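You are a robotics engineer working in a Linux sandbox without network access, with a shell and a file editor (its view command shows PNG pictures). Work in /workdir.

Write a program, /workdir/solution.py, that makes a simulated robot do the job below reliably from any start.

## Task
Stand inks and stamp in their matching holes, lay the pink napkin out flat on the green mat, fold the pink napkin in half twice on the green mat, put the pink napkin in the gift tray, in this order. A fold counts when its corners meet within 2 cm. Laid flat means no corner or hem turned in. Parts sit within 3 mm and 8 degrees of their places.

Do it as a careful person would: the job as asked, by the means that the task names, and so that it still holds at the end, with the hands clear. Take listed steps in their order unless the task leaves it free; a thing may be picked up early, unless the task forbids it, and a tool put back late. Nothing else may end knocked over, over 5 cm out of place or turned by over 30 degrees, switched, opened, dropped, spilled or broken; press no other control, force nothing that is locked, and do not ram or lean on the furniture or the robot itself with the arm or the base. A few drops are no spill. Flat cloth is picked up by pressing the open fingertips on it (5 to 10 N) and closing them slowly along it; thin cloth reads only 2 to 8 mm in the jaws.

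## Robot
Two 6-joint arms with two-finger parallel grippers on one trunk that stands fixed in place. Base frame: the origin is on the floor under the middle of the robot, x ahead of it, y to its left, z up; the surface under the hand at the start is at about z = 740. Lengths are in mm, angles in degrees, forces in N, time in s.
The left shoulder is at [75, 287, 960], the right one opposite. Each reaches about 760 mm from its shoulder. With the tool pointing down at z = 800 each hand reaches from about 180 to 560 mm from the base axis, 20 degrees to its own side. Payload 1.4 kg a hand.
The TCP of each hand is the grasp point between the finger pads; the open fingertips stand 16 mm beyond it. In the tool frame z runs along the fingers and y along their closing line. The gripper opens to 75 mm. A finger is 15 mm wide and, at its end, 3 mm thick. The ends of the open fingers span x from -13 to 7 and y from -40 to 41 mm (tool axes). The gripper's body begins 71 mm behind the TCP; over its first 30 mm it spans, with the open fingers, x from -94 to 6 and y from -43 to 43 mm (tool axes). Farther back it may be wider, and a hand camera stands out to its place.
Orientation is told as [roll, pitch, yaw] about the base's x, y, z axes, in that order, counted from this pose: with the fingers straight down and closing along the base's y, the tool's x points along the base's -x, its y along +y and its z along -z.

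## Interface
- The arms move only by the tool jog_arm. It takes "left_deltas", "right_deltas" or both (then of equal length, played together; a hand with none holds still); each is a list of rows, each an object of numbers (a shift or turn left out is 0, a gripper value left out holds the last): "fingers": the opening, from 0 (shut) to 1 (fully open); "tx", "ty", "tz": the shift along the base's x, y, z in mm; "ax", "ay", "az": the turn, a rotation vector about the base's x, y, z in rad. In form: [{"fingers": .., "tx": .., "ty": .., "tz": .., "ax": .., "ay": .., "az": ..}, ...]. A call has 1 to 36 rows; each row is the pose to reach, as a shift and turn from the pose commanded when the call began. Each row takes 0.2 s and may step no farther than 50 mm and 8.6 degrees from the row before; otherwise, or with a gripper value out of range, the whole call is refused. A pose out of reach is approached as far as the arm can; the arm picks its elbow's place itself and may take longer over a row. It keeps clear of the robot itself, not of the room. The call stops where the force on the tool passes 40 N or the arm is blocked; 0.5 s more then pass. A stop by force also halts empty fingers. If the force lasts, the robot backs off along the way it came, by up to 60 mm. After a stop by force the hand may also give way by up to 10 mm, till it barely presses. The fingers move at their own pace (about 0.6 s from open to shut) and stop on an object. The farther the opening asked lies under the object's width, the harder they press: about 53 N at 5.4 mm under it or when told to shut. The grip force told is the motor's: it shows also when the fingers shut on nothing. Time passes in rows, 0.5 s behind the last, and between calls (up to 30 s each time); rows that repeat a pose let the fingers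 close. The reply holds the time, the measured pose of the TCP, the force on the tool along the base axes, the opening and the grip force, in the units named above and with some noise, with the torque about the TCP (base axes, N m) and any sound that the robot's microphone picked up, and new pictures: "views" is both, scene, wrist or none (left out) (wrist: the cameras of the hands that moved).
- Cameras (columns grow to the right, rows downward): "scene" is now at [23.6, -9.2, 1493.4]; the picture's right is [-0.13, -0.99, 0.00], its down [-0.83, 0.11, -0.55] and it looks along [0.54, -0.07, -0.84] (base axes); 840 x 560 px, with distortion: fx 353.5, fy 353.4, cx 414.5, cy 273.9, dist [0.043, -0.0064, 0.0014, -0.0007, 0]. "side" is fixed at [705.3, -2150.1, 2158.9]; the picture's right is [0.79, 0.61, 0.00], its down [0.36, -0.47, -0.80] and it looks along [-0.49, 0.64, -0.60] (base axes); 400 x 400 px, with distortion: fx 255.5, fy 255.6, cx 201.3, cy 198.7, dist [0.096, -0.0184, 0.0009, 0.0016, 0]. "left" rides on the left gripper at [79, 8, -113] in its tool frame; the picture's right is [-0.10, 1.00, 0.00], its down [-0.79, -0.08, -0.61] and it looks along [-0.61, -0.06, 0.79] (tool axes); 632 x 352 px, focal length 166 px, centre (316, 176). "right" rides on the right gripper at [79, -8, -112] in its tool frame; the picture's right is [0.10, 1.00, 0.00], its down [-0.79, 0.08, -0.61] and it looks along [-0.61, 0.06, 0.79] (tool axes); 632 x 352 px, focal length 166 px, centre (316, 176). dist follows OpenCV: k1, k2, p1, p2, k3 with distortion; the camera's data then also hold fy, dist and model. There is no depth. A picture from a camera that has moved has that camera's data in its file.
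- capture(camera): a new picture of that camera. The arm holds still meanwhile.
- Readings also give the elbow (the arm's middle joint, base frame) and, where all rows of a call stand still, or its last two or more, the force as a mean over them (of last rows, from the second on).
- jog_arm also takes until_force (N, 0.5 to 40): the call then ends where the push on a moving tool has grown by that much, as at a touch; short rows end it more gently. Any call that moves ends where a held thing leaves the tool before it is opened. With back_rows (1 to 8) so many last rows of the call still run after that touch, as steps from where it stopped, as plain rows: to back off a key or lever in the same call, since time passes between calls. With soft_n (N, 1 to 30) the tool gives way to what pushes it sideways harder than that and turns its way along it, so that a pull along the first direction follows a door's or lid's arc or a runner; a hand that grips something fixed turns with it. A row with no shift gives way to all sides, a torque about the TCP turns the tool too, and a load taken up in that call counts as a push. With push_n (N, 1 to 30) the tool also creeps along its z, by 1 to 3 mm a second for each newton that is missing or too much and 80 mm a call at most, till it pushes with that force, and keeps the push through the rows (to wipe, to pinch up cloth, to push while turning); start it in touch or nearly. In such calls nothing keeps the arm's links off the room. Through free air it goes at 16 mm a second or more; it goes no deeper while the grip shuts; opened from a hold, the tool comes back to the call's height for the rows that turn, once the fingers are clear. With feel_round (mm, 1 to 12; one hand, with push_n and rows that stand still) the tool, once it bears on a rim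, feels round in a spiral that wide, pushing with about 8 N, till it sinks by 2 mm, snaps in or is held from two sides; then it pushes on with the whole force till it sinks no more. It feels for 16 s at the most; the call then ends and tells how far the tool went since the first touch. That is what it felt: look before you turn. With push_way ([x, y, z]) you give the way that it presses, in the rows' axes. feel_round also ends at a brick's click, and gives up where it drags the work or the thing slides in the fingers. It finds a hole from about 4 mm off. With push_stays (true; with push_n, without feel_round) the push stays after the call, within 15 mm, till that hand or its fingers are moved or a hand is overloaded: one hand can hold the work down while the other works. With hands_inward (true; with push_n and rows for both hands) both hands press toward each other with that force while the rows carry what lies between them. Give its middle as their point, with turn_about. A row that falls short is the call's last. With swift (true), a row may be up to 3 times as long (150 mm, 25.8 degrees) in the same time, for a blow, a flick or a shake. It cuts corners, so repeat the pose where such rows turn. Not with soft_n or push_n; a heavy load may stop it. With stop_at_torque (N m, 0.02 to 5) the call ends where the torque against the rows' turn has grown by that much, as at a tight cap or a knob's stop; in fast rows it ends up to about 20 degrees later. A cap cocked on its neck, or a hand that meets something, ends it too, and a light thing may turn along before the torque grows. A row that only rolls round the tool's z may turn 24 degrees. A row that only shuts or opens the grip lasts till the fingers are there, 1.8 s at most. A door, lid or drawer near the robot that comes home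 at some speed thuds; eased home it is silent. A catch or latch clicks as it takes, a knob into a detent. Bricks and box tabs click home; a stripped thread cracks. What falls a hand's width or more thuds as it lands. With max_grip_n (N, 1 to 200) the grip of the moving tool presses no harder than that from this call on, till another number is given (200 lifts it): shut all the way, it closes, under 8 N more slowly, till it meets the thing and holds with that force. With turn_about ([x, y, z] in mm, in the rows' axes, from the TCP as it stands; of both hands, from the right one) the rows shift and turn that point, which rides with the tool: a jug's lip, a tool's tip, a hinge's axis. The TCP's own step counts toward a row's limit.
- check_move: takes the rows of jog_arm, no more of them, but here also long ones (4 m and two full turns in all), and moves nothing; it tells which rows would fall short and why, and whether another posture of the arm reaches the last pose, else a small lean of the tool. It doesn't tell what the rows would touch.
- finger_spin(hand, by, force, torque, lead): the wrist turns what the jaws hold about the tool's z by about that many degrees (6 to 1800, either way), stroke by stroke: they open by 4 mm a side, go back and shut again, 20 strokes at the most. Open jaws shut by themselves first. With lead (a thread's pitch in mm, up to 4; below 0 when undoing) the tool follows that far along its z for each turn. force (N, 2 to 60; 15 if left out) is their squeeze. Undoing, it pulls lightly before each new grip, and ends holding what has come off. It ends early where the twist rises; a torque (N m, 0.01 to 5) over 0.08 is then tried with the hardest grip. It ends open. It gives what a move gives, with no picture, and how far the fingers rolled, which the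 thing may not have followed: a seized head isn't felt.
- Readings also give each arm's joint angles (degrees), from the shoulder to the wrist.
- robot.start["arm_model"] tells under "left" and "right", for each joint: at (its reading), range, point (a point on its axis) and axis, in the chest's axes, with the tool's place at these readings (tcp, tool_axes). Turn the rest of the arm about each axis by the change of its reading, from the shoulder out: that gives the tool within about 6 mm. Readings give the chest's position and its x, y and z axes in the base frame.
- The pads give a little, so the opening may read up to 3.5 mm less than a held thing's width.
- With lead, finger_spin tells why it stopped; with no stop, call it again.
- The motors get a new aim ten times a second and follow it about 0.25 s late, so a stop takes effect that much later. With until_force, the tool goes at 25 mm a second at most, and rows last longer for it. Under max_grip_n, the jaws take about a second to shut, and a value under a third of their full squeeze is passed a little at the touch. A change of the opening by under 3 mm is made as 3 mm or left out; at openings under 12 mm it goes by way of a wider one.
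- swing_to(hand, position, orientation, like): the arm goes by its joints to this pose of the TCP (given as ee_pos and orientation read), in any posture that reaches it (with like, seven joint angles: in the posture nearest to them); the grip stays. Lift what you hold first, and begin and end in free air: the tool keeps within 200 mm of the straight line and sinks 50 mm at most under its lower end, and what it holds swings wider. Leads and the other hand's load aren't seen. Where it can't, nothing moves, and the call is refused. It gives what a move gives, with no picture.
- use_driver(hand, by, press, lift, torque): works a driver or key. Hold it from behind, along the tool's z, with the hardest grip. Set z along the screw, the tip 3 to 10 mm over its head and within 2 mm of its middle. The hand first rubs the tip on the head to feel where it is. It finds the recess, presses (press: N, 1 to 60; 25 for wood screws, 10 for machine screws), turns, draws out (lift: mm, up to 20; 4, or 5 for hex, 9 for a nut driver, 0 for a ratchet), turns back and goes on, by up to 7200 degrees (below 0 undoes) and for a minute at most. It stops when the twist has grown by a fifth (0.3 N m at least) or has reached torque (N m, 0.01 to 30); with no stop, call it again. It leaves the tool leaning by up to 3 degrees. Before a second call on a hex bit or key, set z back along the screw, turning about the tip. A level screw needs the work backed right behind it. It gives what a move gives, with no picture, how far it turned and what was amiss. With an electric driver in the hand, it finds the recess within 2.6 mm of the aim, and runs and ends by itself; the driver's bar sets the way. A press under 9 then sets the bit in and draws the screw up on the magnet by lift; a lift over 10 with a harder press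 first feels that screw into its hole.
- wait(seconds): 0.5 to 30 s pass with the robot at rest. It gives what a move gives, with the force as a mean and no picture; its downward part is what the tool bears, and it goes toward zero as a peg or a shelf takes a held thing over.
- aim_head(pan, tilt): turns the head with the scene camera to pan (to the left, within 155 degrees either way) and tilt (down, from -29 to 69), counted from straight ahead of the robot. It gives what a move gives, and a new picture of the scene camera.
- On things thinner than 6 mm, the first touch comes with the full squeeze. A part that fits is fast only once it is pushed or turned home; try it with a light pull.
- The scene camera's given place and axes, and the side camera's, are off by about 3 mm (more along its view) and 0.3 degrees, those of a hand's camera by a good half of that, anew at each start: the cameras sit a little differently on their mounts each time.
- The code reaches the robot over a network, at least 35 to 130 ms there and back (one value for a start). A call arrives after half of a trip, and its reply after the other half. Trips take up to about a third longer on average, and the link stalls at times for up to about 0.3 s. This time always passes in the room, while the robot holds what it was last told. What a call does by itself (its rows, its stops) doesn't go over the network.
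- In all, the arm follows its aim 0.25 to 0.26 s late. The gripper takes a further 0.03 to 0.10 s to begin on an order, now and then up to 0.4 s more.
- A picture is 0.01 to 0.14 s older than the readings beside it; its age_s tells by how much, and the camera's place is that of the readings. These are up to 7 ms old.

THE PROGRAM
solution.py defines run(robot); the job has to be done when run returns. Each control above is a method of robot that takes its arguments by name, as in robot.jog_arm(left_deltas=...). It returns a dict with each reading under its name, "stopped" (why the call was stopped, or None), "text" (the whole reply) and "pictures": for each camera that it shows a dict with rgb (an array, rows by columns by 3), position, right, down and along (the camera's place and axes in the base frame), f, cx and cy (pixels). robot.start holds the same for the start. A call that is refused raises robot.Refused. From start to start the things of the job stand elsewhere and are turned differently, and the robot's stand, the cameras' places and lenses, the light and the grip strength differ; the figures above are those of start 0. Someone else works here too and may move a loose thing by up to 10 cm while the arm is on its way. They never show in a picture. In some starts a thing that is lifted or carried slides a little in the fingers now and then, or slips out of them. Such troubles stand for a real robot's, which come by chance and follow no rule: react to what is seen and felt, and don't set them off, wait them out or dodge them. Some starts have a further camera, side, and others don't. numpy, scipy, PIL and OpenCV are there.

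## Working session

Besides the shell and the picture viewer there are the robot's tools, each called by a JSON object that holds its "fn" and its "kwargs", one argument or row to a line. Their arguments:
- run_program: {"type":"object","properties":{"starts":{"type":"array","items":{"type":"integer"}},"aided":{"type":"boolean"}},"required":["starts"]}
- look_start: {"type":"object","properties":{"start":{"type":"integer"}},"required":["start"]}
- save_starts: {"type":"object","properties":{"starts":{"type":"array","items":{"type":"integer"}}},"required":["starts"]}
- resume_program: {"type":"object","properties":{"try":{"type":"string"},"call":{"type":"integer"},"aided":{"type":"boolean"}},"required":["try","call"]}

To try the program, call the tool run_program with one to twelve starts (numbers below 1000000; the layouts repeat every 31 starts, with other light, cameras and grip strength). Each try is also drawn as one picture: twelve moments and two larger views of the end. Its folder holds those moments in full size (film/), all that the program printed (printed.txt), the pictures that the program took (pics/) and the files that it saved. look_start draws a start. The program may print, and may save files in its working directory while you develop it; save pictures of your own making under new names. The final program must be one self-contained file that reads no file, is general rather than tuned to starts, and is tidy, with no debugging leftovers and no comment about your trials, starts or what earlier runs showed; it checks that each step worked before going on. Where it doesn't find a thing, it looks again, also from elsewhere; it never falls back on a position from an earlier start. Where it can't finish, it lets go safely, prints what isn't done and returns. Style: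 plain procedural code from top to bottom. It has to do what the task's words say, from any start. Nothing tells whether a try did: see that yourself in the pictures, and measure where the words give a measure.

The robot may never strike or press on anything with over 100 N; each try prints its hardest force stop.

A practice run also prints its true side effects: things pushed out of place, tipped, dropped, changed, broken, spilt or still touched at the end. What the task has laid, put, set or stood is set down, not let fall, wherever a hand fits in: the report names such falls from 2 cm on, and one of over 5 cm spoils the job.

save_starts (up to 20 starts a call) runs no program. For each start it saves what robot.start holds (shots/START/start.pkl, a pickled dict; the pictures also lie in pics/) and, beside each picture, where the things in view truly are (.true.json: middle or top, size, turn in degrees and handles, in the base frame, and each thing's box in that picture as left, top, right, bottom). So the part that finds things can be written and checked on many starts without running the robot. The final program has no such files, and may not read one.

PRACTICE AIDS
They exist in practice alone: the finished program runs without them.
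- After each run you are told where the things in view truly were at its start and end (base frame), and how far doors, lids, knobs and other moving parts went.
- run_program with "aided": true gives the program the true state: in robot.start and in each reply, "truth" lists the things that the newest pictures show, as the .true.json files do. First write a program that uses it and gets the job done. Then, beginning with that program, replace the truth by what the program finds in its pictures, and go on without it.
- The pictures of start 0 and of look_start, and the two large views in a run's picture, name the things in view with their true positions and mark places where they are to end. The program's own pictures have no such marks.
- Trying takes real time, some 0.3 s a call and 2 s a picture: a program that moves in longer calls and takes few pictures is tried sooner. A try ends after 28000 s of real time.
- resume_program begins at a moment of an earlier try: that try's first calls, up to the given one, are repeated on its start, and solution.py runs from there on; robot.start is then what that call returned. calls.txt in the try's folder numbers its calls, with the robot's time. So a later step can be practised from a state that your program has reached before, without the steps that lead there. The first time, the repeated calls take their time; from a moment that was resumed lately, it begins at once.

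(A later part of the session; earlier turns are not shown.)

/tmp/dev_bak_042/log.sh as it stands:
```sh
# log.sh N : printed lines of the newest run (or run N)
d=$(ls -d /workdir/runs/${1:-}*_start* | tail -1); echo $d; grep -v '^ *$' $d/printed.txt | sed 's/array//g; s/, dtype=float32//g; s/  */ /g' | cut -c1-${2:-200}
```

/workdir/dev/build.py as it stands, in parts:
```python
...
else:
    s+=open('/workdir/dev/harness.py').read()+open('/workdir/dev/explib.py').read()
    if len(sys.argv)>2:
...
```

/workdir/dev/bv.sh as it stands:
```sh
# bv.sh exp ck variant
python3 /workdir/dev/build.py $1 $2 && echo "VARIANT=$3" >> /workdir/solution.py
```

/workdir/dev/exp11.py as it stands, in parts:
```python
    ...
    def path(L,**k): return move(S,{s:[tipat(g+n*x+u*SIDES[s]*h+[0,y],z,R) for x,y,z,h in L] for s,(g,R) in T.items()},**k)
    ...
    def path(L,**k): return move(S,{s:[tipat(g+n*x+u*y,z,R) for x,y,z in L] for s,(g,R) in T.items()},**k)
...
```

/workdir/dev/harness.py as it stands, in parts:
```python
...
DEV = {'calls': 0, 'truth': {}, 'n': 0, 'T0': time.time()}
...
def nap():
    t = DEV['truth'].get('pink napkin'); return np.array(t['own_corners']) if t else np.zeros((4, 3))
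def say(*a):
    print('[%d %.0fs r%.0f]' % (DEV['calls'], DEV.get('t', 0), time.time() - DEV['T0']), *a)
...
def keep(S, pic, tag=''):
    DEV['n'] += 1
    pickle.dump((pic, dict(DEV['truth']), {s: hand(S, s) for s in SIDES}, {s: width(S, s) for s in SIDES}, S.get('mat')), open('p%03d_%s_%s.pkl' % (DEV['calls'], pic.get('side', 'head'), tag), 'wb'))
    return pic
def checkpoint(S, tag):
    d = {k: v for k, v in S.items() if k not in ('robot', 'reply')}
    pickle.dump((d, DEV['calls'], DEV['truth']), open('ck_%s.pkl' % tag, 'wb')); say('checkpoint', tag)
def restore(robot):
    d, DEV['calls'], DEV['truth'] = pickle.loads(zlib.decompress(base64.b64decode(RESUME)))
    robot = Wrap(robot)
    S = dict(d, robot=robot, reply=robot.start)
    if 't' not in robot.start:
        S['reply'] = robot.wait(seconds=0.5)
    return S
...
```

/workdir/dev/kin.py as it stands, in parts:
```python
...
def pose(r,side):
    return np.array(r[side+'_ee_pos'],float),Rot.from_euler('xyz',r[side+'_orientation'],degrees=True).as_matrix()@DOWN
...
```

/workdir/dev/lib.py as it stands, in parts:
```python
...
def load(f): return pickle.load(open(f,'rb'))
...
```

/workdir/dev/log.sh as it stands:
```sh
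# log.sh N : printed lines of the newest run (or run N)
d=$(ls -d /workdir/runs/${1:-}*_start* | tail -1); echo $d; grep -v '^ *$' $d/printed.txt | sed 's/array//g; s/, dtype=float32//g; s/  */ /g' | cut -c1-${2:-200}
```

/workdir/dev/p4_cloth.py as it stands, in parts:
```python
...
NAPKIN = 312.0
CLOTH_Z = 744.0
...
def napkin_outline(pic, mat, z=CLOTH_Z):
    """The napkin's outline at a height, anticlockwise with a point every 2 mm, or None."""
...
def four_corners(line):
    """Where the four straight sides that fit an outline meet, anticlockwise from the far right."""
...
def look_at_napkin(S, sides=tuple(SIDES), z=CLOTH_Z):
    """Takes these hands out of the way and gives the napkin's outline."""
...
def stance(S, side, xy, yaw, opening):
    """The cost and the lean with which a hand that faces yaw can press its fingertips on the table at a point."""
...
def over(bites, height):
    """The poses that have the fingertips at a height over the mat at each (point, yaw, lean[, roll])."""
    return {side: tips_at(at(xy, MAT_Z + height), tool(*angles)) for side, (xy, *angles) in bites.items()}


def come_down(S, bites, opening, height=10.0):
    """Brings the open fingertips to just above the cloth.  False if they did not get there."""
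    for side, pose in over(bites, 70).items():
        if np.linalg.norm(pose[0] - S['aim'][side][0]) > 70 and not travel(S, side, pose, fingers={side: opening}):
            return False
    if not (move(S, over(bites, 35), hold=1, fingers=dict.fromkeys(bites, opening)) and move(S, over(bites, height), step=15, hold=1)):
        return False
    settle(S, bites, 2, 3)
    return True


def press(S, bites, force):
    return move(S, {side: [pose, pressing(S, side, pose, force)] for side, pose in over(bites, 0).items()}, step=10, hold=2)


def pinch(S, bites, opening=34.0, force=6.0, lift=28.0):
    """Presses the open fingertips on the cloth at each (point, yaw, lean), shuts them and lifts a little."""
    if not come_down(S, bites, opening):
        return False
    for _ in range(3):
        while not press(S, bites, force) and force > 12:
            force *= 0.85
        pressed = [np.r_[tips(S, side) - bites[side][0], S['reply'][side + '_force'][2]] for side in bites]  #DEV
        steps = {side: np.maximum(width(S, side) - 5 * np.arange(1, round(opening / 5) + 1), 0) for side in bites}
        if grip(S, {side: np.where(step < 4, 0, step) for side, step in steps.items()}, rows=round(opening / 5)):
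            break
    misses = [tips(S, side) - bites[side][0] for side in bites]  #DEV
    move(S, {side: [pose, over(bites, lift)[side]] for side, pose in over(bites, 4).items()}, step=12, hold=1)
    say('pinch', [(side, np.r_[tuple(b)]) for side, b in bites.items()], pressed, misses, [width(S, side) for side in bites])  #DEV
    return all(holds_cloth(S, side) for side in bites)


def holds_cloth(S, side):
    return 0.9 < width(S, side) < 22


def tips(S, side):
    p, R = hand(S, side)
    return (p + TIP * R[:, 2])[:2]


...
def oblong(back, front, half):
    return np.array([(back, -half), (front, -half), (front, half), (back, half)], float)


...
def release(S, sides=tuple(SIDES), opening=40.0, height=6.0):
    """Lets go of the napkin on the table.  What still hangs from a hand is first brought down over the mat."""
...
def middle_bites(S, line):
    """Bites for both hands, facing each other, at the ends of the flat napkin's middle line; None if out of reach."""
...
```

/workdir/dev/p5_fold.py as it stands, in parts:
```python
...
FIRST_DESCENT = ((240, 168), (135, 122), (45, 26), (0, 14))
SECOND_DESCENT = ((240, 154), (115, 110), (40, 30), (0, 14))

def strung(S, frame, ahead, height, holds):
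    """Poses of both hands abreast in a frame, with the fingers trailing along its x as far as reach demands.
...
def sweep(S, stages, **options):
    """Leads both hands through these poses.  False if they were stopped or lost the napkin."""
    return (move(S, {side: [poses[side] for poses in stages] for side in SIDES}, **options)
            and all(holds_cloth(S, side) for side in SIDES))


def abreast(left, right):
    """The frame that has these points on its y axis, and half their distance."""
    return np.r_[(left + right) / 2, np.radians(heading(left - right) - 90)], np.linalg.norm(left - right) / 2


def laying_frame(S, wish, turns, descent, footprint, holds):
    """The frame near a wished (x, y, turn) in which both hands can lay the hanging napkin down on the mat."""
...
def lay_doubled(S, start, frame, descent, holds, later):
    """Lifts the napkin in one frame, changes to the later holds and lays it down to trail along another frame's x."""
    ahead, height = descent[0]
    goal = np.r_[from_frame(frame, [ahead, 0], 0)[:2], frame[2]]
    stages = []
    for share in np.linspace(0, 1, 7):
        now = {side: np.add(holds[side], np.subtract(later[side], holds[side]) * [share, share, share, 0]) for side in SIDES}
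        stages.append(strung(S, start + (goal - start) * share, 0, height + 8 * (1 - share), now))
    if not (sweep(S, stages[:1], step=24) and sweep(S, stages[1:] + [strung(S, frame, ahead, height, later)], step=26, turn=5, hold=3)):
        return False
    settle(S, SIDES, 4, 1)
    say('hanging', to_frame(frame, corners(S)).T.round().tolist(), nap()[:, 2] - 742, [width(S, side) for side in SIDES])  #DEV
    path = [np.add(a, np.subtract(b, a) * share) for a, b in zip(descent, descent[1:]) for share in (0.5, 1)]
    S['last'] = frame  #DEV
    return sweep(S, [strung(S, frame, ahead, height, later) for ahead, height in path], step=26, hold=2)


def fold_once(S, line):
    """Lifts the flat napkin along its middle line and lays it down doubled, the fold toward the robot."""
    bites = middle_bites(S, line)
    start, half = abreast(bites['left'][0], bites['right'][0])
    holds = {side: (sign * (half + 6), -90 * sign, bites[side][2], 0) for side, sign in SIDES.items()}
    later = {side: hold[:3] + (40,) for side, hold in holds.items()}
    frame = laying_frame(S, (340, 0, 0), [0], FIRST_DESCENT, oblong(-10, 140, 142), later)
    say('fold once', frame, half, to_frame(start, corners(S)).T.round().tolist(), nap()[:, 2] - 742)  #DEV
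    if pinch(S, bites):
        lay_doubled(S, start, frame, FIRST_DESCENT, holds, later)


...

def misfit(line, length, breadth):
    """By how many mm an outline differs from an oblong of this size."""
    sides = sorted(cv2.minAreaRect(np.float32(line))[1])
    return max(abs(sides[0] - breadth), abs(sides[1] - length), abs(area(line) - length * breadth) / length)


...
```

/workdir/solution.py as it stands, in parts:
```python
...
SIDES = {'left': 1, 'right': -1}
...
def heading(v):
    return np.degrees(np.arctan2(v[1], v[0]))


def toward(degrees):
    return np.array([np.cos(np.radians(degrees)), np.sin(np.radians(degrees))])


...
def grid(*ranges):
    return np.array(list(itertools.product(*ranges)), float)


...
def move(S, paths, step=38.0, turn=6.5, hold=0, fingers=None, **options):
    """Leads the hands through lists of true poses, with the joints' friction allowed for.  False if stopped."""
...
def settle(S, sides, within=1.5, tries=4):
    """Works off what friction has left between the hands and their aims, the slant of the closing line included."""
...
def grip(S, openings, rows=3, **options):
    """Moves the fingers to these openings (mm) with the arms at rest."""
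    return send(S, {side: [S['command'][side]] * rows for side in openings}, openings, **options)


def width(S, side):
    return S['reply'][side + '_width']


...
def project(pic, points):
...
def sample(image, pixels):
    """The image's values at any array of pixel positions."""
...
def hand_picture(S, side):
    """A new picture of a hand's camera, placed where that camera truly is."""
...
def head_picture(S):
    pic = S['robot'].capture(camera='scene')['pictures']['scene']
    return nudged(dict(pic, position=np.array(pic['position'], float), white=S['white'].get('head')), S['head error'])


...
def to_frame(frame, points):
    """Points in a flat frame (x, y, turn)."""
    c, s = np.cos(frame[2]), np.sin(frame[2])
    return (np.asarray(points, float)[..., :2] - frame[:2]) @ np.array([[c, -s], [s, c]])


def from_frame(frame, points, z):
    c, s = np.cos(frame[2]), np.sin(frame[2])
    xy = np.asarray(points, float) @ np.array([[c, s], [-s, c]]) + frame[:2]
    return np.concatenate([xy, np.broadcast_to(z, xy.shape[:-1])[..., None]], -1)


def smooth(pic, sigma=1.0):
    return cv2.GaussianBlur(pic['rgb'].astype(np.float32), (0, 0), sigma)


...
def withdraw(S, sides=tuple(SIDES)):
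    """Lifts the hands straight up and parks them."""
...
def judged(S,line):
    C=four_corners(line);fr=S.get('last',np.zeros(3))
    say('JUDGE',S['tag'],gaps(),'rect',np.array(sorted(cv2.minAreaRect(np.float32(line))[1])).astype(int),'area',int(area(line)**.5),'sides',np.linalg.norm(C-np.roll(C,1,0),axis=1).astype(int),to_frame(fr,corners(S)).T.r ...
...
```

View /workdir/v.png

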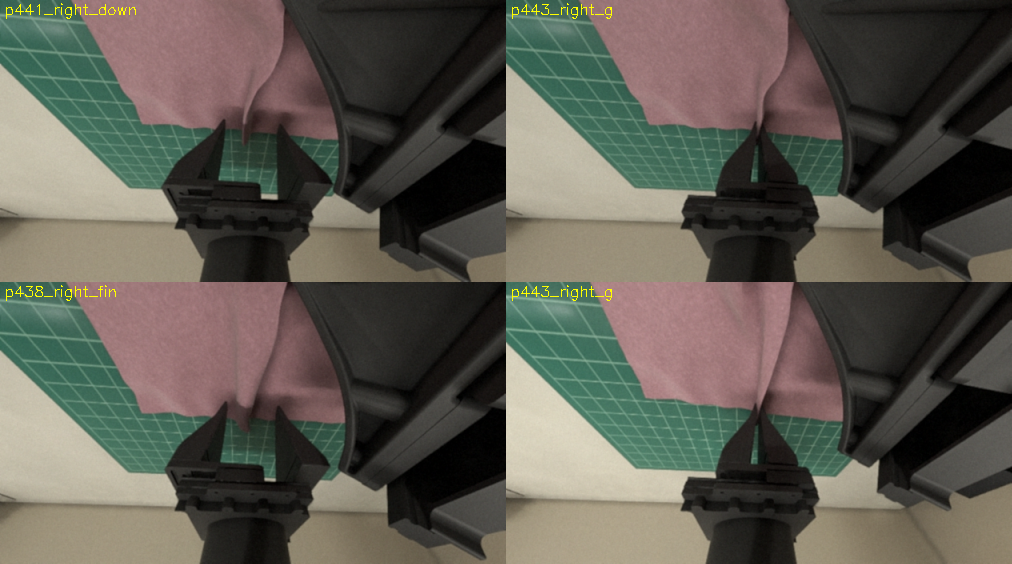

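```bash
cd /workdir; cp dev/p4_cloth.py dev/old_p4c.py; cp dev/p5_fold.py dev/old_p5c.py; python3 - <<'E'
p='dev/p4_cloth.py';s=open(p).read()
def rep(a,b,cnt=1):
    global s
    assert s.count(a)>=1,a
    s=s.replace(a,b,cnt)
a=s.index("def pinch(");b=s.index("def holds_cloth")
s=s[:a]+'''def press_at(S, bites, force):
    """Presses the open fingertips on the cloth, and sets them down anew where they have come to stand amiss."""
    aims = dict(bites)
    for count in range(4):
        while not press(S, aims, force) and force > 12:
            force *= 0.85
        misses = {side: tips(S, side) - xy for side, (xy, *_) in bites.items()}
        amiss = [side for side in bites if (np.abs(to_frame(np.r_[0, 0, np.radians(bites[side][1])], misses[side])) > [4.5, 2.2]).any()]
        S['misses'] = (S['misses'] if count else []) + [[to_frame(np.r_[0, 0, np.radians(bites[side][1])], misses[side]).round().astype(int).tolist() for side in bites]]  #DEV
        if not amiss or count == 3:
            return
        move(S, over(aims, 9), step=10, hold=1)
        aims.update({side: (aims[side][0] - 0.7 * misses[side], *aims[side][1:]) for side in amiss})
        move(S, over(aims, 9), hold=1)


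def pinch(S, bites, opening=34.0, force=6.0, lift=28.0):
    """Presses the open fingertips on the cloth at each (point, yaw, lean), shuts them and lifts a little."""
    if not come_down(S, bites, opening):
        return False
    press_at(S, bites, force)
    for _ in range(3):
        steps = {side: np.maximum(width(S, side) - 5 * np.arange(1, round(opening / 5) + 1), 0) for side in bites}
        if grip(S, {side: np.where(step < 4, 0, step) for side, step in steps.items()}, rows=round(opening / 5)):
            break
        press(S, bites, force)
    move(S, {side: [pose, over(bites, lift)[side]] for side, pose in over(bites, 4).items()}, step=12, hold=1)
    say('pinch', [(side[0], np.r_[tuple(b)].round().astype(int).tolist()) for side, b in bites.items()], S['misses'], [width(S, side) for side in bites])  #DEV
    return all(holds_cloth(S, side) for side in bites)


'''+s[b:]
rep('''    if np.linalg.norm(pose[0] - S['aim'][side][0]) > 70''' if False else '''    if not (move(S, over(bites, 35), hold=1, fingers=dict.fromkeys(bites, opening)) and move(S, over(bites, height), step=15, hold=1)):''',
 '''    if not (move(S, over(bites, 35), hold=1, fingers=dict.fromkeys(bites, opening)) and move(S, over(bites, height), step=15, hold=1)):''')
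open(p,'w').write(s)

p='dev/p5_fold.py';s=open(p).read()
rep("SECOND_DESCENT = ((240, 154), (115, 110), (40, 30), (0, 14))","SECOND_DESCENT = ((230, 174), (170, 140), (105, 104), (40, 30), (0, 14))")
a=s.index("def fold_once");b=s.index("def misfit")
s=s[:a]+'''def napkin_end(pic, spot, yaw, way):
    """How far the napkin reaches to the left (way 1) or right (-1) of a hand at a spot, in that hand's picture."""
    reach = np.arange(80, 186)
    points = from_frame(np.r_[spot, np.radians(yaw)], grid(range(-8, 9, 4), way * reach), CLOTH_Z + 1)
    pinkness = (sample(smooth(pic, 0.7) / pic['white'], project(pic, points)) @ [1, -2, 1]).reshape(-1, len(reach)).mean(0)
    fall = pinkness[:-4] - pinkness[4:]
    weights = np.maximum(fall - 0.6 * fall.max(), 0) + 1e-9
    return weights @ reach[2:-2] / weights.sum()


def centred(S, bites):
    """The bites, moved to just midway between the napkin's ends as each hand's own camera sees them."""
    result = dict(bites)
    if come_down(S, bites, 34, 20):
        for side, (spot, yaw, lean) in bites.items():
            pic = hand_picture(S, side)
            left, right = napkin_end(pic, spot, yaw, 1), napkin_end(pic, spot, yaw, -1)
            keep(S, pic, 'centre'); say('centred', side, round(left, 1), round(right, 1))  #DEV
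            if abs(left + right - NAPKIN) < 16 and abs(left - right) < 20:
                result[side] = spot + toward(yaw + 90) * (left - right) / 2, yaw, lean
    return result


def fold_once(S, line):
    """Lifts the flat napkin along its middle line and lays it down doubled, the fold toward the robot."""
    bites = middle_bites(S, line)
    start, half = abreast(bites['left'][0], bites['right'][0])
    holds = {side: (sign * (half + 6), -90 * sign, bites[side][2], 0) for side, sign in SIDES.items()}
    later = {side: hold[:3] + (40,) for side, hold in holds.items()}
    frame = laying_frame(S, (340, 0, 0), [0], FIRST_DESCENT, oblong(-10, 140, 142), later)
    say('fold once', frame, half, to_frame(start, corners(S)).T.round().tolist(), nap()[:, 2] - 742)  #DEV
    if pinch(S, centred(S, bites)):
        lay_doubled(S, start, frame, FIRST_DESCENT, holds, later)


def smooth_fin(S, bites):
    """Lets go of the fin and spreads it flat again under the fingertips of one hand after the other."""
    grip(S, {'right': 30})
    withdraw(S, ['right'])
    move(S, over({'left': bites['left']}, 30), hold=1)
    for side, bite in bites.items():
        if (side == 'left' or come_down(S, {side: bite}, 26, 30)) and press(S, {side: bite}, 4):
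            grip(S, {side: np.linspace(width(S, side), 75, 9)[1:]}, rows=9)
            move(S, over({side: bite}, 50), step=15)
        withdraw(S, [side])


def fold_again(S, line):
    """Lifts the doubled napkin along its short middle line, turns it and lays it down in four layers.

    A pinch takes only the upper layer.  So the left hand pinches the closed side and draws it back, which raises a fin
    of both layers along the middle line, and leans aside for the right hand to take that fin by its faces.
    """
    V = S.get('V', {})  #DEV
    corners = four_corners(line)
    far, near = (corners[0] + corners[1]) / 2, (corners[2] + corners[3]) / 2
    yaw = heading(far - near)
    pull, rear = 36, 0
    pull, rear = V.get('pull', pull), V.get('rear', rear)  #DEV
    first, spots = near + 18 * toward(yaw), {'left': near + (18 - pull) * toward(yaw), 'right': far - (26 + pull) * toward(yaw)}
    leans = {'left': stance(S, 'left', first, yaw, 34)[1], 'right': stance(S, 'right', spots['right'], yaw, 56)[1]}
    if None in leans.values():
        return
    start, half = abreast(spots['left'], spots['right'])
    aside, rolled = (half, -90, leans['left'] + rear, -52), (-half, -90, leans['right'], 52)
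    later = {'left': (half + 2, -90, 24, 46), 'right': (-half - 2, -55, -10, 46)}
    frame = laying_frame(S, (380, -30, -20), [-20], SECOND_DESCENT, oblong(-10, 135, 75), later)
    a = nap()  #DEV
    def log(t): say(t, (to_frame(start, nap()) - to_frame(start, a)).T.round().astype(int).tolist(), (nap()[:, 2] - 742).astype(int), [width(S, side) for side in SIDES])  #DEV
    say('fold again', V, frame * [1, 1, 57.3], round(half), leans, 'start', to_frame(start, corners_true(S)).T.round().astype(int).tolist(), (nap()[:, 2] - 742).astype(int))  #DEV
    if not pinch(S, centred(S, {'left': (first, yaw, leans['left'])}), lift=30):
        return
    log('pinched')  #DEV
    for share in (0.5, 1):
        move(S, over({'left': (first - share * pull * toward(yaw), yaw, leans['left'] + share * rear)}, 30), step=8, turn=3, hold=1)
    log('pulled')  #DEV
    move(S, strung(S, start, 0, 30, {'left': aside}), hold=1)
    settle(S, ['left'], 2, 2)
    log('rolled')  #DEV
    if not come_down(S, {'right': (spots['right'], yaw, leans['right'])}, 58, 9):
        return
    keep(S, hand_picture(S, 'right'), 'fin')  #DEV
    grip(S, {'right': np.linspace(50, 0, 7)}, rows=8)
    pic = hand_picture(S, 'right')
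    end = napkin_end(pic, tips(S, 'right') - 10 * toward(yaw), yaw, -1)
    keep(S, pic, 'taken'); log('taken, end %.1f' % end)  #DEV
    if V.get('smooth'): end = 0  #DEV
    if not (2 < width(S, 'right') < 4.5 and abs(end - 130) < 9):
        smooth_fin(S, {side: (spots[side], yaw, leans[side]) for side in SIDES})
    elif sweep(S, [strung(S, start, 0, 80, {'left': aside, 'right': rolled})]):
        lay_doubled(S, start, frame, SECOND_DESCENT, {'left': (half, -90, max(leans['left'] + rear, 24), 0), 'right': rolled}, later)


'''+s[b:]
rep("""    return sweep(S, [strung(S, frame, ahead, height, later) for ahead, height in path], step=26, hold=2)""",
"""    return sweep(S, [strung(S, frame, ahead, height, later) for ahead, height in path], step=26, hold=2)""")
open(p,'w').write(s)
open('dev/harness.py','a').write("corners_true = corners\n")
E
cat > dev/exp46.py <<'E'
def run(robot):
    S=restore(robot)
    try:
        line=napkin_outline(head_picture(S),S['mat'],CLOTH_Z+2)
        for V in VARIANT:
            S['V']=V
            fold_again(S,line)
            release(S, opening=26, height=14)
            S['tag']='fold2';line=look_at_napkin(S,z=CLOTH_Z+2);judged(S,line);say('misfit',misfit(line,316,158))
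            if misfit(line,316,158)>25: break
        checkpoint(S,'twice')
    except Exception: print(traceback.format_exc())
    print(' \n'*1100)
E
sh dev/bv.sh exp46.py runs/055_start2/ck_once.pkl "[dict(pull=20,rear=14,smooth=1),dict(pull=36,rear=0)]"; cat > dev/t24.py <<'E'
import sys,pickle,glob;sys.path.insert(0,'/workdir')
from solution import *
for f in ['063_start2/p443_right_g','062_start2/p443_right_g','064_start2/p438_right_fin','065_start2/p450_right_fin','065_start2/p431_right_seed']:
    pic,T,hands,w,mat=pickle.load(open('runs/%s.pkl'%f,'rb'));p,R=hands['right'];t=(p+16*R[:,2])[:2]
    print(f,napkin_end(pic,t-[10,0],-1,-1),napkin_end(pic,t-[10,0],-1,1))
E
python3 dev/t24.py
```

```text
resume at call 419Traceback (most recent call last):
  File "/workdir/dev/t24.py", line 2, in <module>
    from solution import *
  File "/workdir/solution.py", line 2141, in <module>
    corners_true = corners
                   ^^^^^^^
NameError: name 'corners' is not defined. Did you mean: 'corner_at'?
```

{"fn": "resume_program", "kwargs": {
  "try": "055_start2",
  "call": 419,
  "aided": true
}}

```text
start 2: the program crashed; ended at 673 s after 0 calls; force stops 0; side effects: none; picture: runs/066_start2/film.png
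truly, at the start (base frame, mm): gift tray middle [388.0, 220.0, 754.0], turned -149.0 degrees; blue ink bottle middle [219.0, -226.0, 769.0], turned 35.0 degrees; red ink bottle middle [311.0, -356.0, 769.0], turned 108.0 degrees; yellow ink bottle middle [404.0, -383.0, 769.0], turned -34.0 degrees; green ink bottle middle [259.0, -396.0, 769.0], turned 0.0 degrees; snowflake stamp middle [424.0, -454.0, 767.0], turned 18.0 degrees; pink napkin middle [561.0, -326.0, 756.0], its own corners [[530.0, -233.0, 744.0], [513.0, -313.0, 741.0], [552.0, -492.0, 741.0], [644.0, -270.0, 741.0]], 32% lying open; green mat top [425.0, -100.0, 742.0], turned -90.0 degrees; gift tray top [405.0, 194.0, 746.0], turned -149.0 degrees
truly, at the end (base frame, mm): gift tray middle [374.0, 270.0, 753.0], turned 176.0 degrees; blue ink bottle middle [462.0, 370.0, 773.0], turned 147.0 degrees; red ink bottle middle [423.0, 372.0, 773.0], turned -148.0 degrees; yellow ink bottle middle [384.0, 375.0, 773.0], turned 74.0 degrees; green ink bottle middle [345.0, 378.0, 773.0], turned 114.0 degrees; snowflake stamp middle [305.0, 381.0, 771.0], turned 142.0 degrees; pink napkin middle [420.0, -73.0, 744.0], its own corners [[497.0, 80.0, 743.0], [496.0, 81.0, 743.0], [492.0, -228.0, 744.0], [489.0, -228.0, 750.0]], 50% lying open; green mat top [425.0, -100.0, 742.0], turned -90.0 degrees; gift tray top [372.0, 239.0, 744.0], turned 176.0 degrees; green album page middle [347.0, -615.0, 755.0], turned -87.0 degrees
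Traceback (most recent call last):
  File "solution.py", line 2141, in <module>
    corners_true = corners
                   ^^^^^^^
NameError: name 'corners' is not defined. Did you mean: 'corner_at'?
```

```bash
cd /workdir; sh dev/log.sh '' 210
```

```text
/workdir/runs/066_start2
Traceback (most recent call last):
 File "solution.py", line 2141, in <module>
 corners_true = corners
 ^^^^^^^
NameError: name 'corners' is not defined. Did you mean: 'corner_at'?
```

```bash
cd /workdir; tail -5 dev/harness.py; echo ------; head -20 dev/explib.py; echo -----; wc -l dev/p*.py dev/harness.py dev/explib.py dev/exp46.py; cat dev/build.py; cat dev/bv.sh
```

```text
    T = DEV['truth']
    if NAMES[colour] not in T: return None
    t, b = T['gift tray'], T[NAMES[colour]]
    return b['centre'][:2] - from_frame(np.r_[t['centre'][:2], np.radians(t['yaw'])], HOLES[colour], 0)[:2], b['foot_top_z'][0], b['tilt']
corners_true = corners
------
def corners(S): return nap()[:,:2]+S['mat'][:2]-DEV['truth'].get('green mat_top',{'top':S['mat']})['top'][:2]

import traceback
def flat_errors(S):
    C=nap()[:,:2];return np.array([np.linalg.norm(C[k]-C[k-1]) for k in range(4)]+[np.linalg.norm(C[0]-C[2]),np.linalg.norm(C[1]-C[3])]).astype(int)
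def gaps():
    C=nap();return np.array([np.linalg.norm(C[a]-C[b]) for a,b in ((0,1),(2,3),(1,2),(3,0),(0,2),(1,3))]).astype(int)
def shown(S,tag):
    S['tag']=tag;line=look_at_napkin(S);C=four_corners(line)
    say('RESULT',tag,gaps(),np.linalg.norm(C-np.roll(C,1,0),axis=1).astype(int),np.array(cv2.minAreaRect(np.float32(line))[1]).astype(int),int(area(line)**.5),S.get('F'));return line
def judged(S,line):
    C=four_corners(line);fr=S.get('last',np.zeros(3))
    say('JUDGE',S['tag'],gaps(),'rect',np.array(sorted(cv2.minAreaRect(np.float32(line))[1])).astype(int),'area',int(area(line)**.5),'sides',np.linalg.norm(C-np.roll(C,1,0),axis=1).astype(int),to_frame(fr,corners(S)).T.round().astype(int).tolist(),(nap()[:,2]-742).astype(int))
-----
   589 dev/p1_base.py
   167 dev/p2_see.py
   406 dev/p3_parts.py
   500 dev/p4_cloth.py
   180 dev/p5_fold.py
   195 dev/p6_tray.py
    49 dev/p7_main.py
    18 dev/pk.py
    22 dev/plan.py
    55 dev/harness.py
    13 dev/explib.py
    13 dev/exp46.py
  2207 total
import sys,base64,zlib,pickle,glob
# build.py exp.py [checkpoint.pkl]
s=''.join(open(f).read() for f in sorted(glob.glob('/workdir/dev/p[0-9]_*.py')))
if sys.argv[1]=='final':
    s=''.join(l for l in s.splitlines(True) if '#DEV' not in l)
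else:
    s+=open('/workdir/dev/harness.py').read()+open('/workdir/dev/explib.py').read()
    if len(sys.argv)>2:
        b=open(sys.argv[2],'rb').read()
        s+='RESUME = %r\n'%base64.b64encode(zlib.compress(b)).decode()
        print('resume at call',pickle.loads(b)[1])
    if sys.argv[1]!='dev': s+=open('/workdir/dev/'+sys.argv[1]).read()
compile(s,'solution.py','exec')
open('/workdir/solution.py','w').write(s)
# bv.sh exp ck variant
python3 /workdir/dev/build.py $1 $2 && echo "VARIANT=$3" >> /workdir/solution.py
```

```bash
cd /workdir; sed -i '$ d' dev/harness.py; echo "corners_true = corners" >> dev/explib.py; cat dev/harness.py; cat dev/exp46.py; cat dev/p5_fold.py
```

```text
# ---- development harness
import pickle, base64, zlib, time
np.set_printoptions(precision=1, suppress=True, linewidth=200)
DEV = {'calls': 0, 'truth': {}, 'n': 0, 'T0': time.time()}
class Wrap:
    def __init__(self, robot):
        self.r = robot; self.start = robot.start; self.Refused = robot.Refused; self.note(robot.start)
    def note(self, rep):
        for t in rep.get('truth', []) or []:
            DEV['truth'][t['name'] + ('_top' if 'top' in t else '')] = t
        if 't' in rep: DEV['t'] = rep['t']
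    def __getattr__(self, name):
        def call(**k):
            if time.time() - DEV['T0'] > DEV.get('limit', 2700): DEV['limit'] = 1e9; raise TimeoutError('dev limit')
            DEV['calls'] += 1
            rep = getattr(self.r, name)(**k); self.note(rep)
            odd = [l for l in rep['text'].split('\n') if not l.startswith(('t:', 'left_', 'right_', 'chest', 'head pan', 'left joints allow', 'right joints allow', 'taken', 'hardest', 'stops so far', 'stopped'))]
            if odd: print('NOTE', DEV['calls'], odd)
            return rep
        return call
def nap():
    t = DEV['truth'].get('pink napkin'); return np.array(t['own_corners']) if t else np.zeros((4, 3))
def say(*a):
    print('[%d %.0fs r%.0f]' % (DEV['calls'], DEV.get('t', 0), time.time() - DEV['T0']), *a)
def naplog(tag):
    t = DEV['truth'].get('pink napkin')
    if t: say(tag, 'open', t['lies_open'], 'top', t['top_z'], np.array(t['own_corners']).astype(int).tolist(), {k: v for k, v in t.items() if k not in ('name', 'centre', 'corners', 'top_z', 'own_corners', 'lies_open', 'box')} or '')
def keep(S, pic, tag=''):
    DEV['n'] += 1
    pickle.dump((pic, dict(DEV['truth']), {s: hand(S, s) for s in SIDES}, {s: width(S, s) for s in SIDES}, S.get('mat')), open('p%03d_%s_%s.pkl' % (DEV['calls'], pic.get('side', 'head'), tag), 'wb'))
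    return pic
def checkpoint(S, tag):
    d = {k: v for k, v in S.items() if k not in ('robot', 'reply')}
    pickle.dump((d, DEV['calls'], DEV['truth']), open('ck_%s.pkl' % tag, 'wb')); say('checkpoint', tag)
def restore(robot):
    d, DEV['calls'], DEV['truth'] = pickle.loads(zlib.decompress(base64.b64decode(RESUME)))
    robot = Wrap(robot)
    S = dict(d, robot=robot, reply=robot.start)
    if 't' not in robot.start:
        S['reply'] = robot.wait(seconds=0.5)
    return S
RESUME = None
def leads(S): return {s: np.degrees(S['command'][s] - joints_read(S, s)).round(1).tolist() for s in SIDES}
NAMES = dict(blue='blue ink bottle', red='red ink bottle', yellow='yellow ink bottle', green='green ink bottle', brown='snowflake stamp')
def truth_error(S, colour, foot):
    T = DEV['truth']
    if NAMES[colour] not in T: return None
    return foot[:2] - T[NAMES[colour]]['centre'][:2] - S['mat'][:2] + T['green mat_top']['top'][:2], T[NAMES[colour]]['tilt']
def truth_hole(colour):
    T = DEV['truth']
    if NAMES[colour] not in T: return None
    t, b = T['gift tray'], T[NAMES[colour]]
    return b['centre'][:2] - from_frame(np.r_[t['centre'][:2], np.radians(t['yaw'])], HOLES[colour], 0)[:2], b['foot_top_z'][0], b['tilt']
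def run(robot):
    S=restore(robot)
    try:
        line=napkin_outline(head_picture(S),S['mat'],CLOTH_Z+2)
        for V in VARIANT:
            S['V']=V
            fold_again(S,line)
            release(S, opening=26, height=14)
            S['tag']='fold2';line=look_at_napkin(S,z=CLOTH_Z+2);judged(S,line);say('misfit',misfit(line,316,158))
            if misfit(line,316,158)>25: break
        checkpoint(S,'twice')
    except Exception: print(traceback.format_exc())
    print(' \n'*1100)


# ---------------------------------------------------------------- folding the napkin

# The way of the fingertips in laying the hanging napkin down for each fold, as (distance still to go, height).
FIRST_DESCENT = ((240, 168), (135, 122), (45, 26), (0, 14))
SECOND_DESCENT = ((230, 174), (170, 140), (105, 104), (40, 30), (0, 14))


def strung(S, frame, ahead, height, holds):
    """Poses of both hands abreast in a frame, with the fingers trailing along its x as far as reach demands.

    holds gives each hand's (y in the frame, yaw in the frame, lean, least trail); with a trail of 0 they may also lead.
    """
    poses = {}
    for side, (aside, turn, lean, trail) in holds.items():
        point, yaw = from_frame(frame, [ahead, aside], MAT_Z + height), np.degrees(frame[2]) + turn
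        best = -np.inf
        for roll in np.arange(trail, 65, 4) if trail else sorted(range(-48, 49, 4), key=abs):
            pose = tips_at(point, tool(yaw, lean, -np.sign(turn) * roll))
            if (spare := margin(S, side, *pose)) > best:
                best, poses[side] = spare, pose
            if spare > 6:
                break
    return poses


def sweep(S, stages, **options):
    """Leads both hands through these poses.  False if they were stopped or lost the napkin."""
    return (move(S, {side: [poses[side] for poses in stages] for side in SIDES}, **options)
            and all(holds_cloth(S, side) for side in SIDES))


def abreast(left, right):
    """The frame that has these points on its y axis, and half their distance."""
    return np.r_[(left + right) / 2, np.radians(heading(left - right) - 90)], np.linalg.norm(left - right) / 2


def laying_frame(S, wish, turns, descent, footprint, holds):
    """The frame near a wished (x, y, turn) in which both hands can lay the hanging napkin down on the mat."""
    frames, points = grid(np.arange(320, 501, 20), S['mat'][1] + np.arange(-120, 151, 15), np.radians(turns)), hand_points(4)
    costs = np.linalg.norm(frames[:, :2] - wish[:2], axis=1) / 5 + np.abs(np.degrees(frames[:, 2]) - wish[2])
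    costs += [sum(min(strain(S, side, pose, points), 200) for stage in (descent[0], descent[-1])
                  for side, pose in strung(S, frame, *stage, holds).items()) for frame in frames]
    return best_frame(S, frames, footprint, [], 4.0, costs)


def lay_doubled(S, start, frame, descent, holds, later):
    """Lifts the napkin in one frame, changes to the later holds and lays it down to trail along another frame's x."""
    ahead, height = descent[0]
    goal = np.r_[from_frame(frame, [ahead, 0], 0)[:2], frame[2]]
    stages = []
    for share in np.linspace(0, 1, 7):
        now = {side: np.add(holds[side], np.subtract(later[side], holds[side]) * [share, share, share, 0]) for side in SIDES}
        stages.append(strung(S, start + (goal - start) * share, 0, height + 8 * (1 - share), now))
    if not (sweep(S, stages[:1], step=24) and sweep(S, stages[1:] + [strung(S, frame, ahead, height, later)], step=26, turn=5, hold=3)):
        return False
    settle(S, SIDES, 4, 1)
    say('hanging', to_frame(frame, corners(S)).T.round().tolist(), nap()[:, 2] - 742, [width(S, side) for side in SIDES])  #DEV
    path = [np.add(a, np.subtract(b, a) * share) for a, b in zip(descent, descent[1:]) for share in (0.5, 1)]
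    S['last'] = frame  #DEV
    return sweep(S, [strung(S, frame, ahead, height, later) for ahead, height in path], step=26, hold=2)


def napkin_end(pic, spot, yaw, way):
    """How far the napkin reaches to the left (way 1) or right (-1) of a hand at a spot, in that hand's picture."""
    reach = np.arange(80, 186)
    points = from_frame(np.r_[spot, np.radians(yaw)], grid(range(-8, 9, 4), way * reach), CLOTH_Z + 1)
    pinkness = (sample(smooth(pic, 0.7) / pic['white'], project(pic, points)) @ [1, -2, 1]).reshape(-1, len(reach)).mean(0)
    fall = pinkness[:-4] - pinkness[4:]
    weights = np.maximum(fall - 0.6 * fall.max(), 0) + 1e-9
    return weights @ reach[2:-2] / weights.sum()


def centred(S, bites):
    """The bites, moved to just midway between the napkin's ends as each hand's own camera sees them."""
    result = dict(bites)
    if come_down(S, bites, 34, 20):
        for side, (spot, yaw, lean) in bites.items():
            pic = hand_picture(S, side)
            left, right = napkin_end(pic, spot, yaw, 1), napkin_end(pic, spot, yaw, -1)
            keep(S, pic, 'centre'); say('centred', side, round(left, 1), round(right, 1))  #DEV
            if abs(left + right - NAPKIN) < 16 and abs(left - right) < 20:
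                result[side] = spot + toward(yaw + 90) * (left - right) / 2, yaw, lean
    return result


def fold_once(S, line):
    """Lifts the flat napkin along its middle line and lays it down doubled, the fold toward the robot."""
    bites = middle_bites(S, line)
    start, half = abreast(bites['left'][0], bites['right'][0])
    holds = {side: (sign * (half + 6), -90 * sign, bites[side][2], 0) for side, sign in SIDES.items()}
    later = {side: hold[:3] + (40,) for side, hold in holds.items()}
    frame = laying_frame(S, (340, 0, 0), [0], FIRST_DESCENT, oblong(-10, 140, 142), later)
    say('fold once', frame, half, to_frame(start, corners(S)).T.round().tolist(), nap()[:, 2] - 742)  #DEV
    if pinch(S, centred(S, bites)):
        lay_doubled(S, start, frame, FIRST_DESCENT, holds, later)


def smooth_fin(S, bites):
    """Lets go of the fin and spreads it flat again under the fingertips of one hand after the other."""
    grip(S, {'right': 30})
    withdraw(S, ['right'])
    move(S, over({'left': bites['left']}, 30), hold=1)
    for side, bite in bites.items():
        if (side == 'left' or come_down(S, {side: bite}, 26, 30)) and press(S, {side: bite}, 4):
            grip(S, {side: np.linspace(width(S, side), 75, 9)[1:]}, rows=9)
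            move(S, over({side: bite}, 50), step=15)
        withdraw(S, [side])


def fold_again(S, line):
    """Lifts the doubled napkin along its short middle line, turns it and lays it down in four layers.

    A pinch takes only the upper layer.  So the left hand pinches the closed side and draws it back, which raises a fin
    of both layers along the middle line, and leans aside for the right hand to take that fin by its faces.
    """
    V = S.get('V', {})  #DEV
    corners = four_corners(line)
    far, near = (corners[0] + corners[1]) / 2, (corners[2] + corners[3]) / 2
    yaw = heading(far - near)
    pull, rear = 36, 0
    pull, rear = V.get('pull', pull), V.get('rear', rear)  #DEV
    first, spots = near + 18 * toward(yaw), {'left': near + (18 - pull) * toward(yaw), 'right': far - (26 + pull) * toward(yaw)}
    leans = {'left': stance(S, 'left', first, yaw, 34)[1], 'right': stance(S, 'right', spots['right'], yaw, 56)[1]}
    if None in leans.values():
        return
    start, half = abreast(spots['left'], spots['right'])
    aside, rolled = (half, -90, leans['left'] + rear, -52), (-half, -90, leans['right'], 52)
    later = {'left': (half + 2, -90, 24, 46), 'right': (-half - 2, -55, -10, 46)}
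    frame = laying_frame(S, (380, -30, -20), [-20], SECOND_DESCENT, oblong(-10, 135, 75), later)
    a = nap()  #DEV
    def log(t): say(t, (to_frame(start, nap()) - to_frame(start, a)).T.round().astype(int).tolist(), (nap()[:, 2] - 742).astype(int), [width(S, side) for side in SIDES])  #DEV
    say('fold again', V, frame * [1, 1, 57.3], round(half), leans, 'start', to_frame(start, corners_true(S)).T.round().astype(int).tolist(), (nap()[:, 2] - 742).astype(int))  #DEV
    if not pinch(S, centred(S, {'left': (first, yaw, leans['left'])}), lift=30):
        return
    log('pinched')  #DEV
    for share in (0.5, 1):
        move(S, over({'left': (first - share * pull * toward(yaw), yaw, leans['left'] + share * rear)}, 30), step=8, turn=3, hold=1)
    log('pulled')  #DEV
    move(S, strung(S, start, 0, 30, {'left': aside}), hold=1)
    settle(S, ['left'], 2, 2)
    log('rolled')  #DEV
    if not come_down(S, {'right': (spots['right'], yaw, leans['right'])}, 58, 9):
        return
    keep(S, hand_picture(S, 'right'), 'fin')  #DEV
    grip(S, {'right': np.linspace(50, 0, 7)}, rows=8)
    pic = hand_picture(S, 'right')
    end = napkin_end(pic, tips(S, 'right') - 10 * toward(yaw), yaw, -1)
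    keep(S, pic, 'taken'); log('taken, end %.1f' % end)  #DEV
    if V.get('smooth'): end = 0  #DEV
    if not (2 < width(S, 'right') < 4.5 and abs(end - 130) < 9):
        smooth_fin(S, {side: (spots[side], yaw, leans[side]) for side in SIDES})
    elif sweep(S, [strung(S, start, 0, 80, {'left': aside, 'right': rolled})]):
        lay_doubled(S, start, frame, SECOND_DESCENT, {'left': (half, -90, max(leans['left'] + rear, 24), 0), 'right': rolled}, later)


def misfit(line, length, breadth):
    """By how many mm an outline differs from an oblong of this size."""
    sides = sorted(cv2.minAreaRect(np.float32(line))[1])
    return max(abs(sides[0] - breadth), abs(sides[1] - length), abs(area(line) - length * breadth) / length)


def fold_twice(S):
    """Lays the napkin flat and folds it twice, beginning anew if a fold turns out badly.  Gives the packet's outline."""
    for _ in range(8):
        line = lay_flat(S)
        checkpoint(S, 'flat%d' % DEV['calls'])  #DEV
        fold_once(S, line)
        for count in range(4):
            release(S, opening=26, height=14)
            S['tag'] = 'fold%d' % (count + 1)  #DEV
            line = look_at_napkin(S, z=CLOTH_Z + 2)
            judged(S, line)  #DEV
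            if count and misfit(line, 158, 156) < 16:
                return line
            if count == 3 or misfit(line, 316, 158) > 14:
                break
            fold_again(S, line)
    raise Trouble('the folds do not come out neatly')
```

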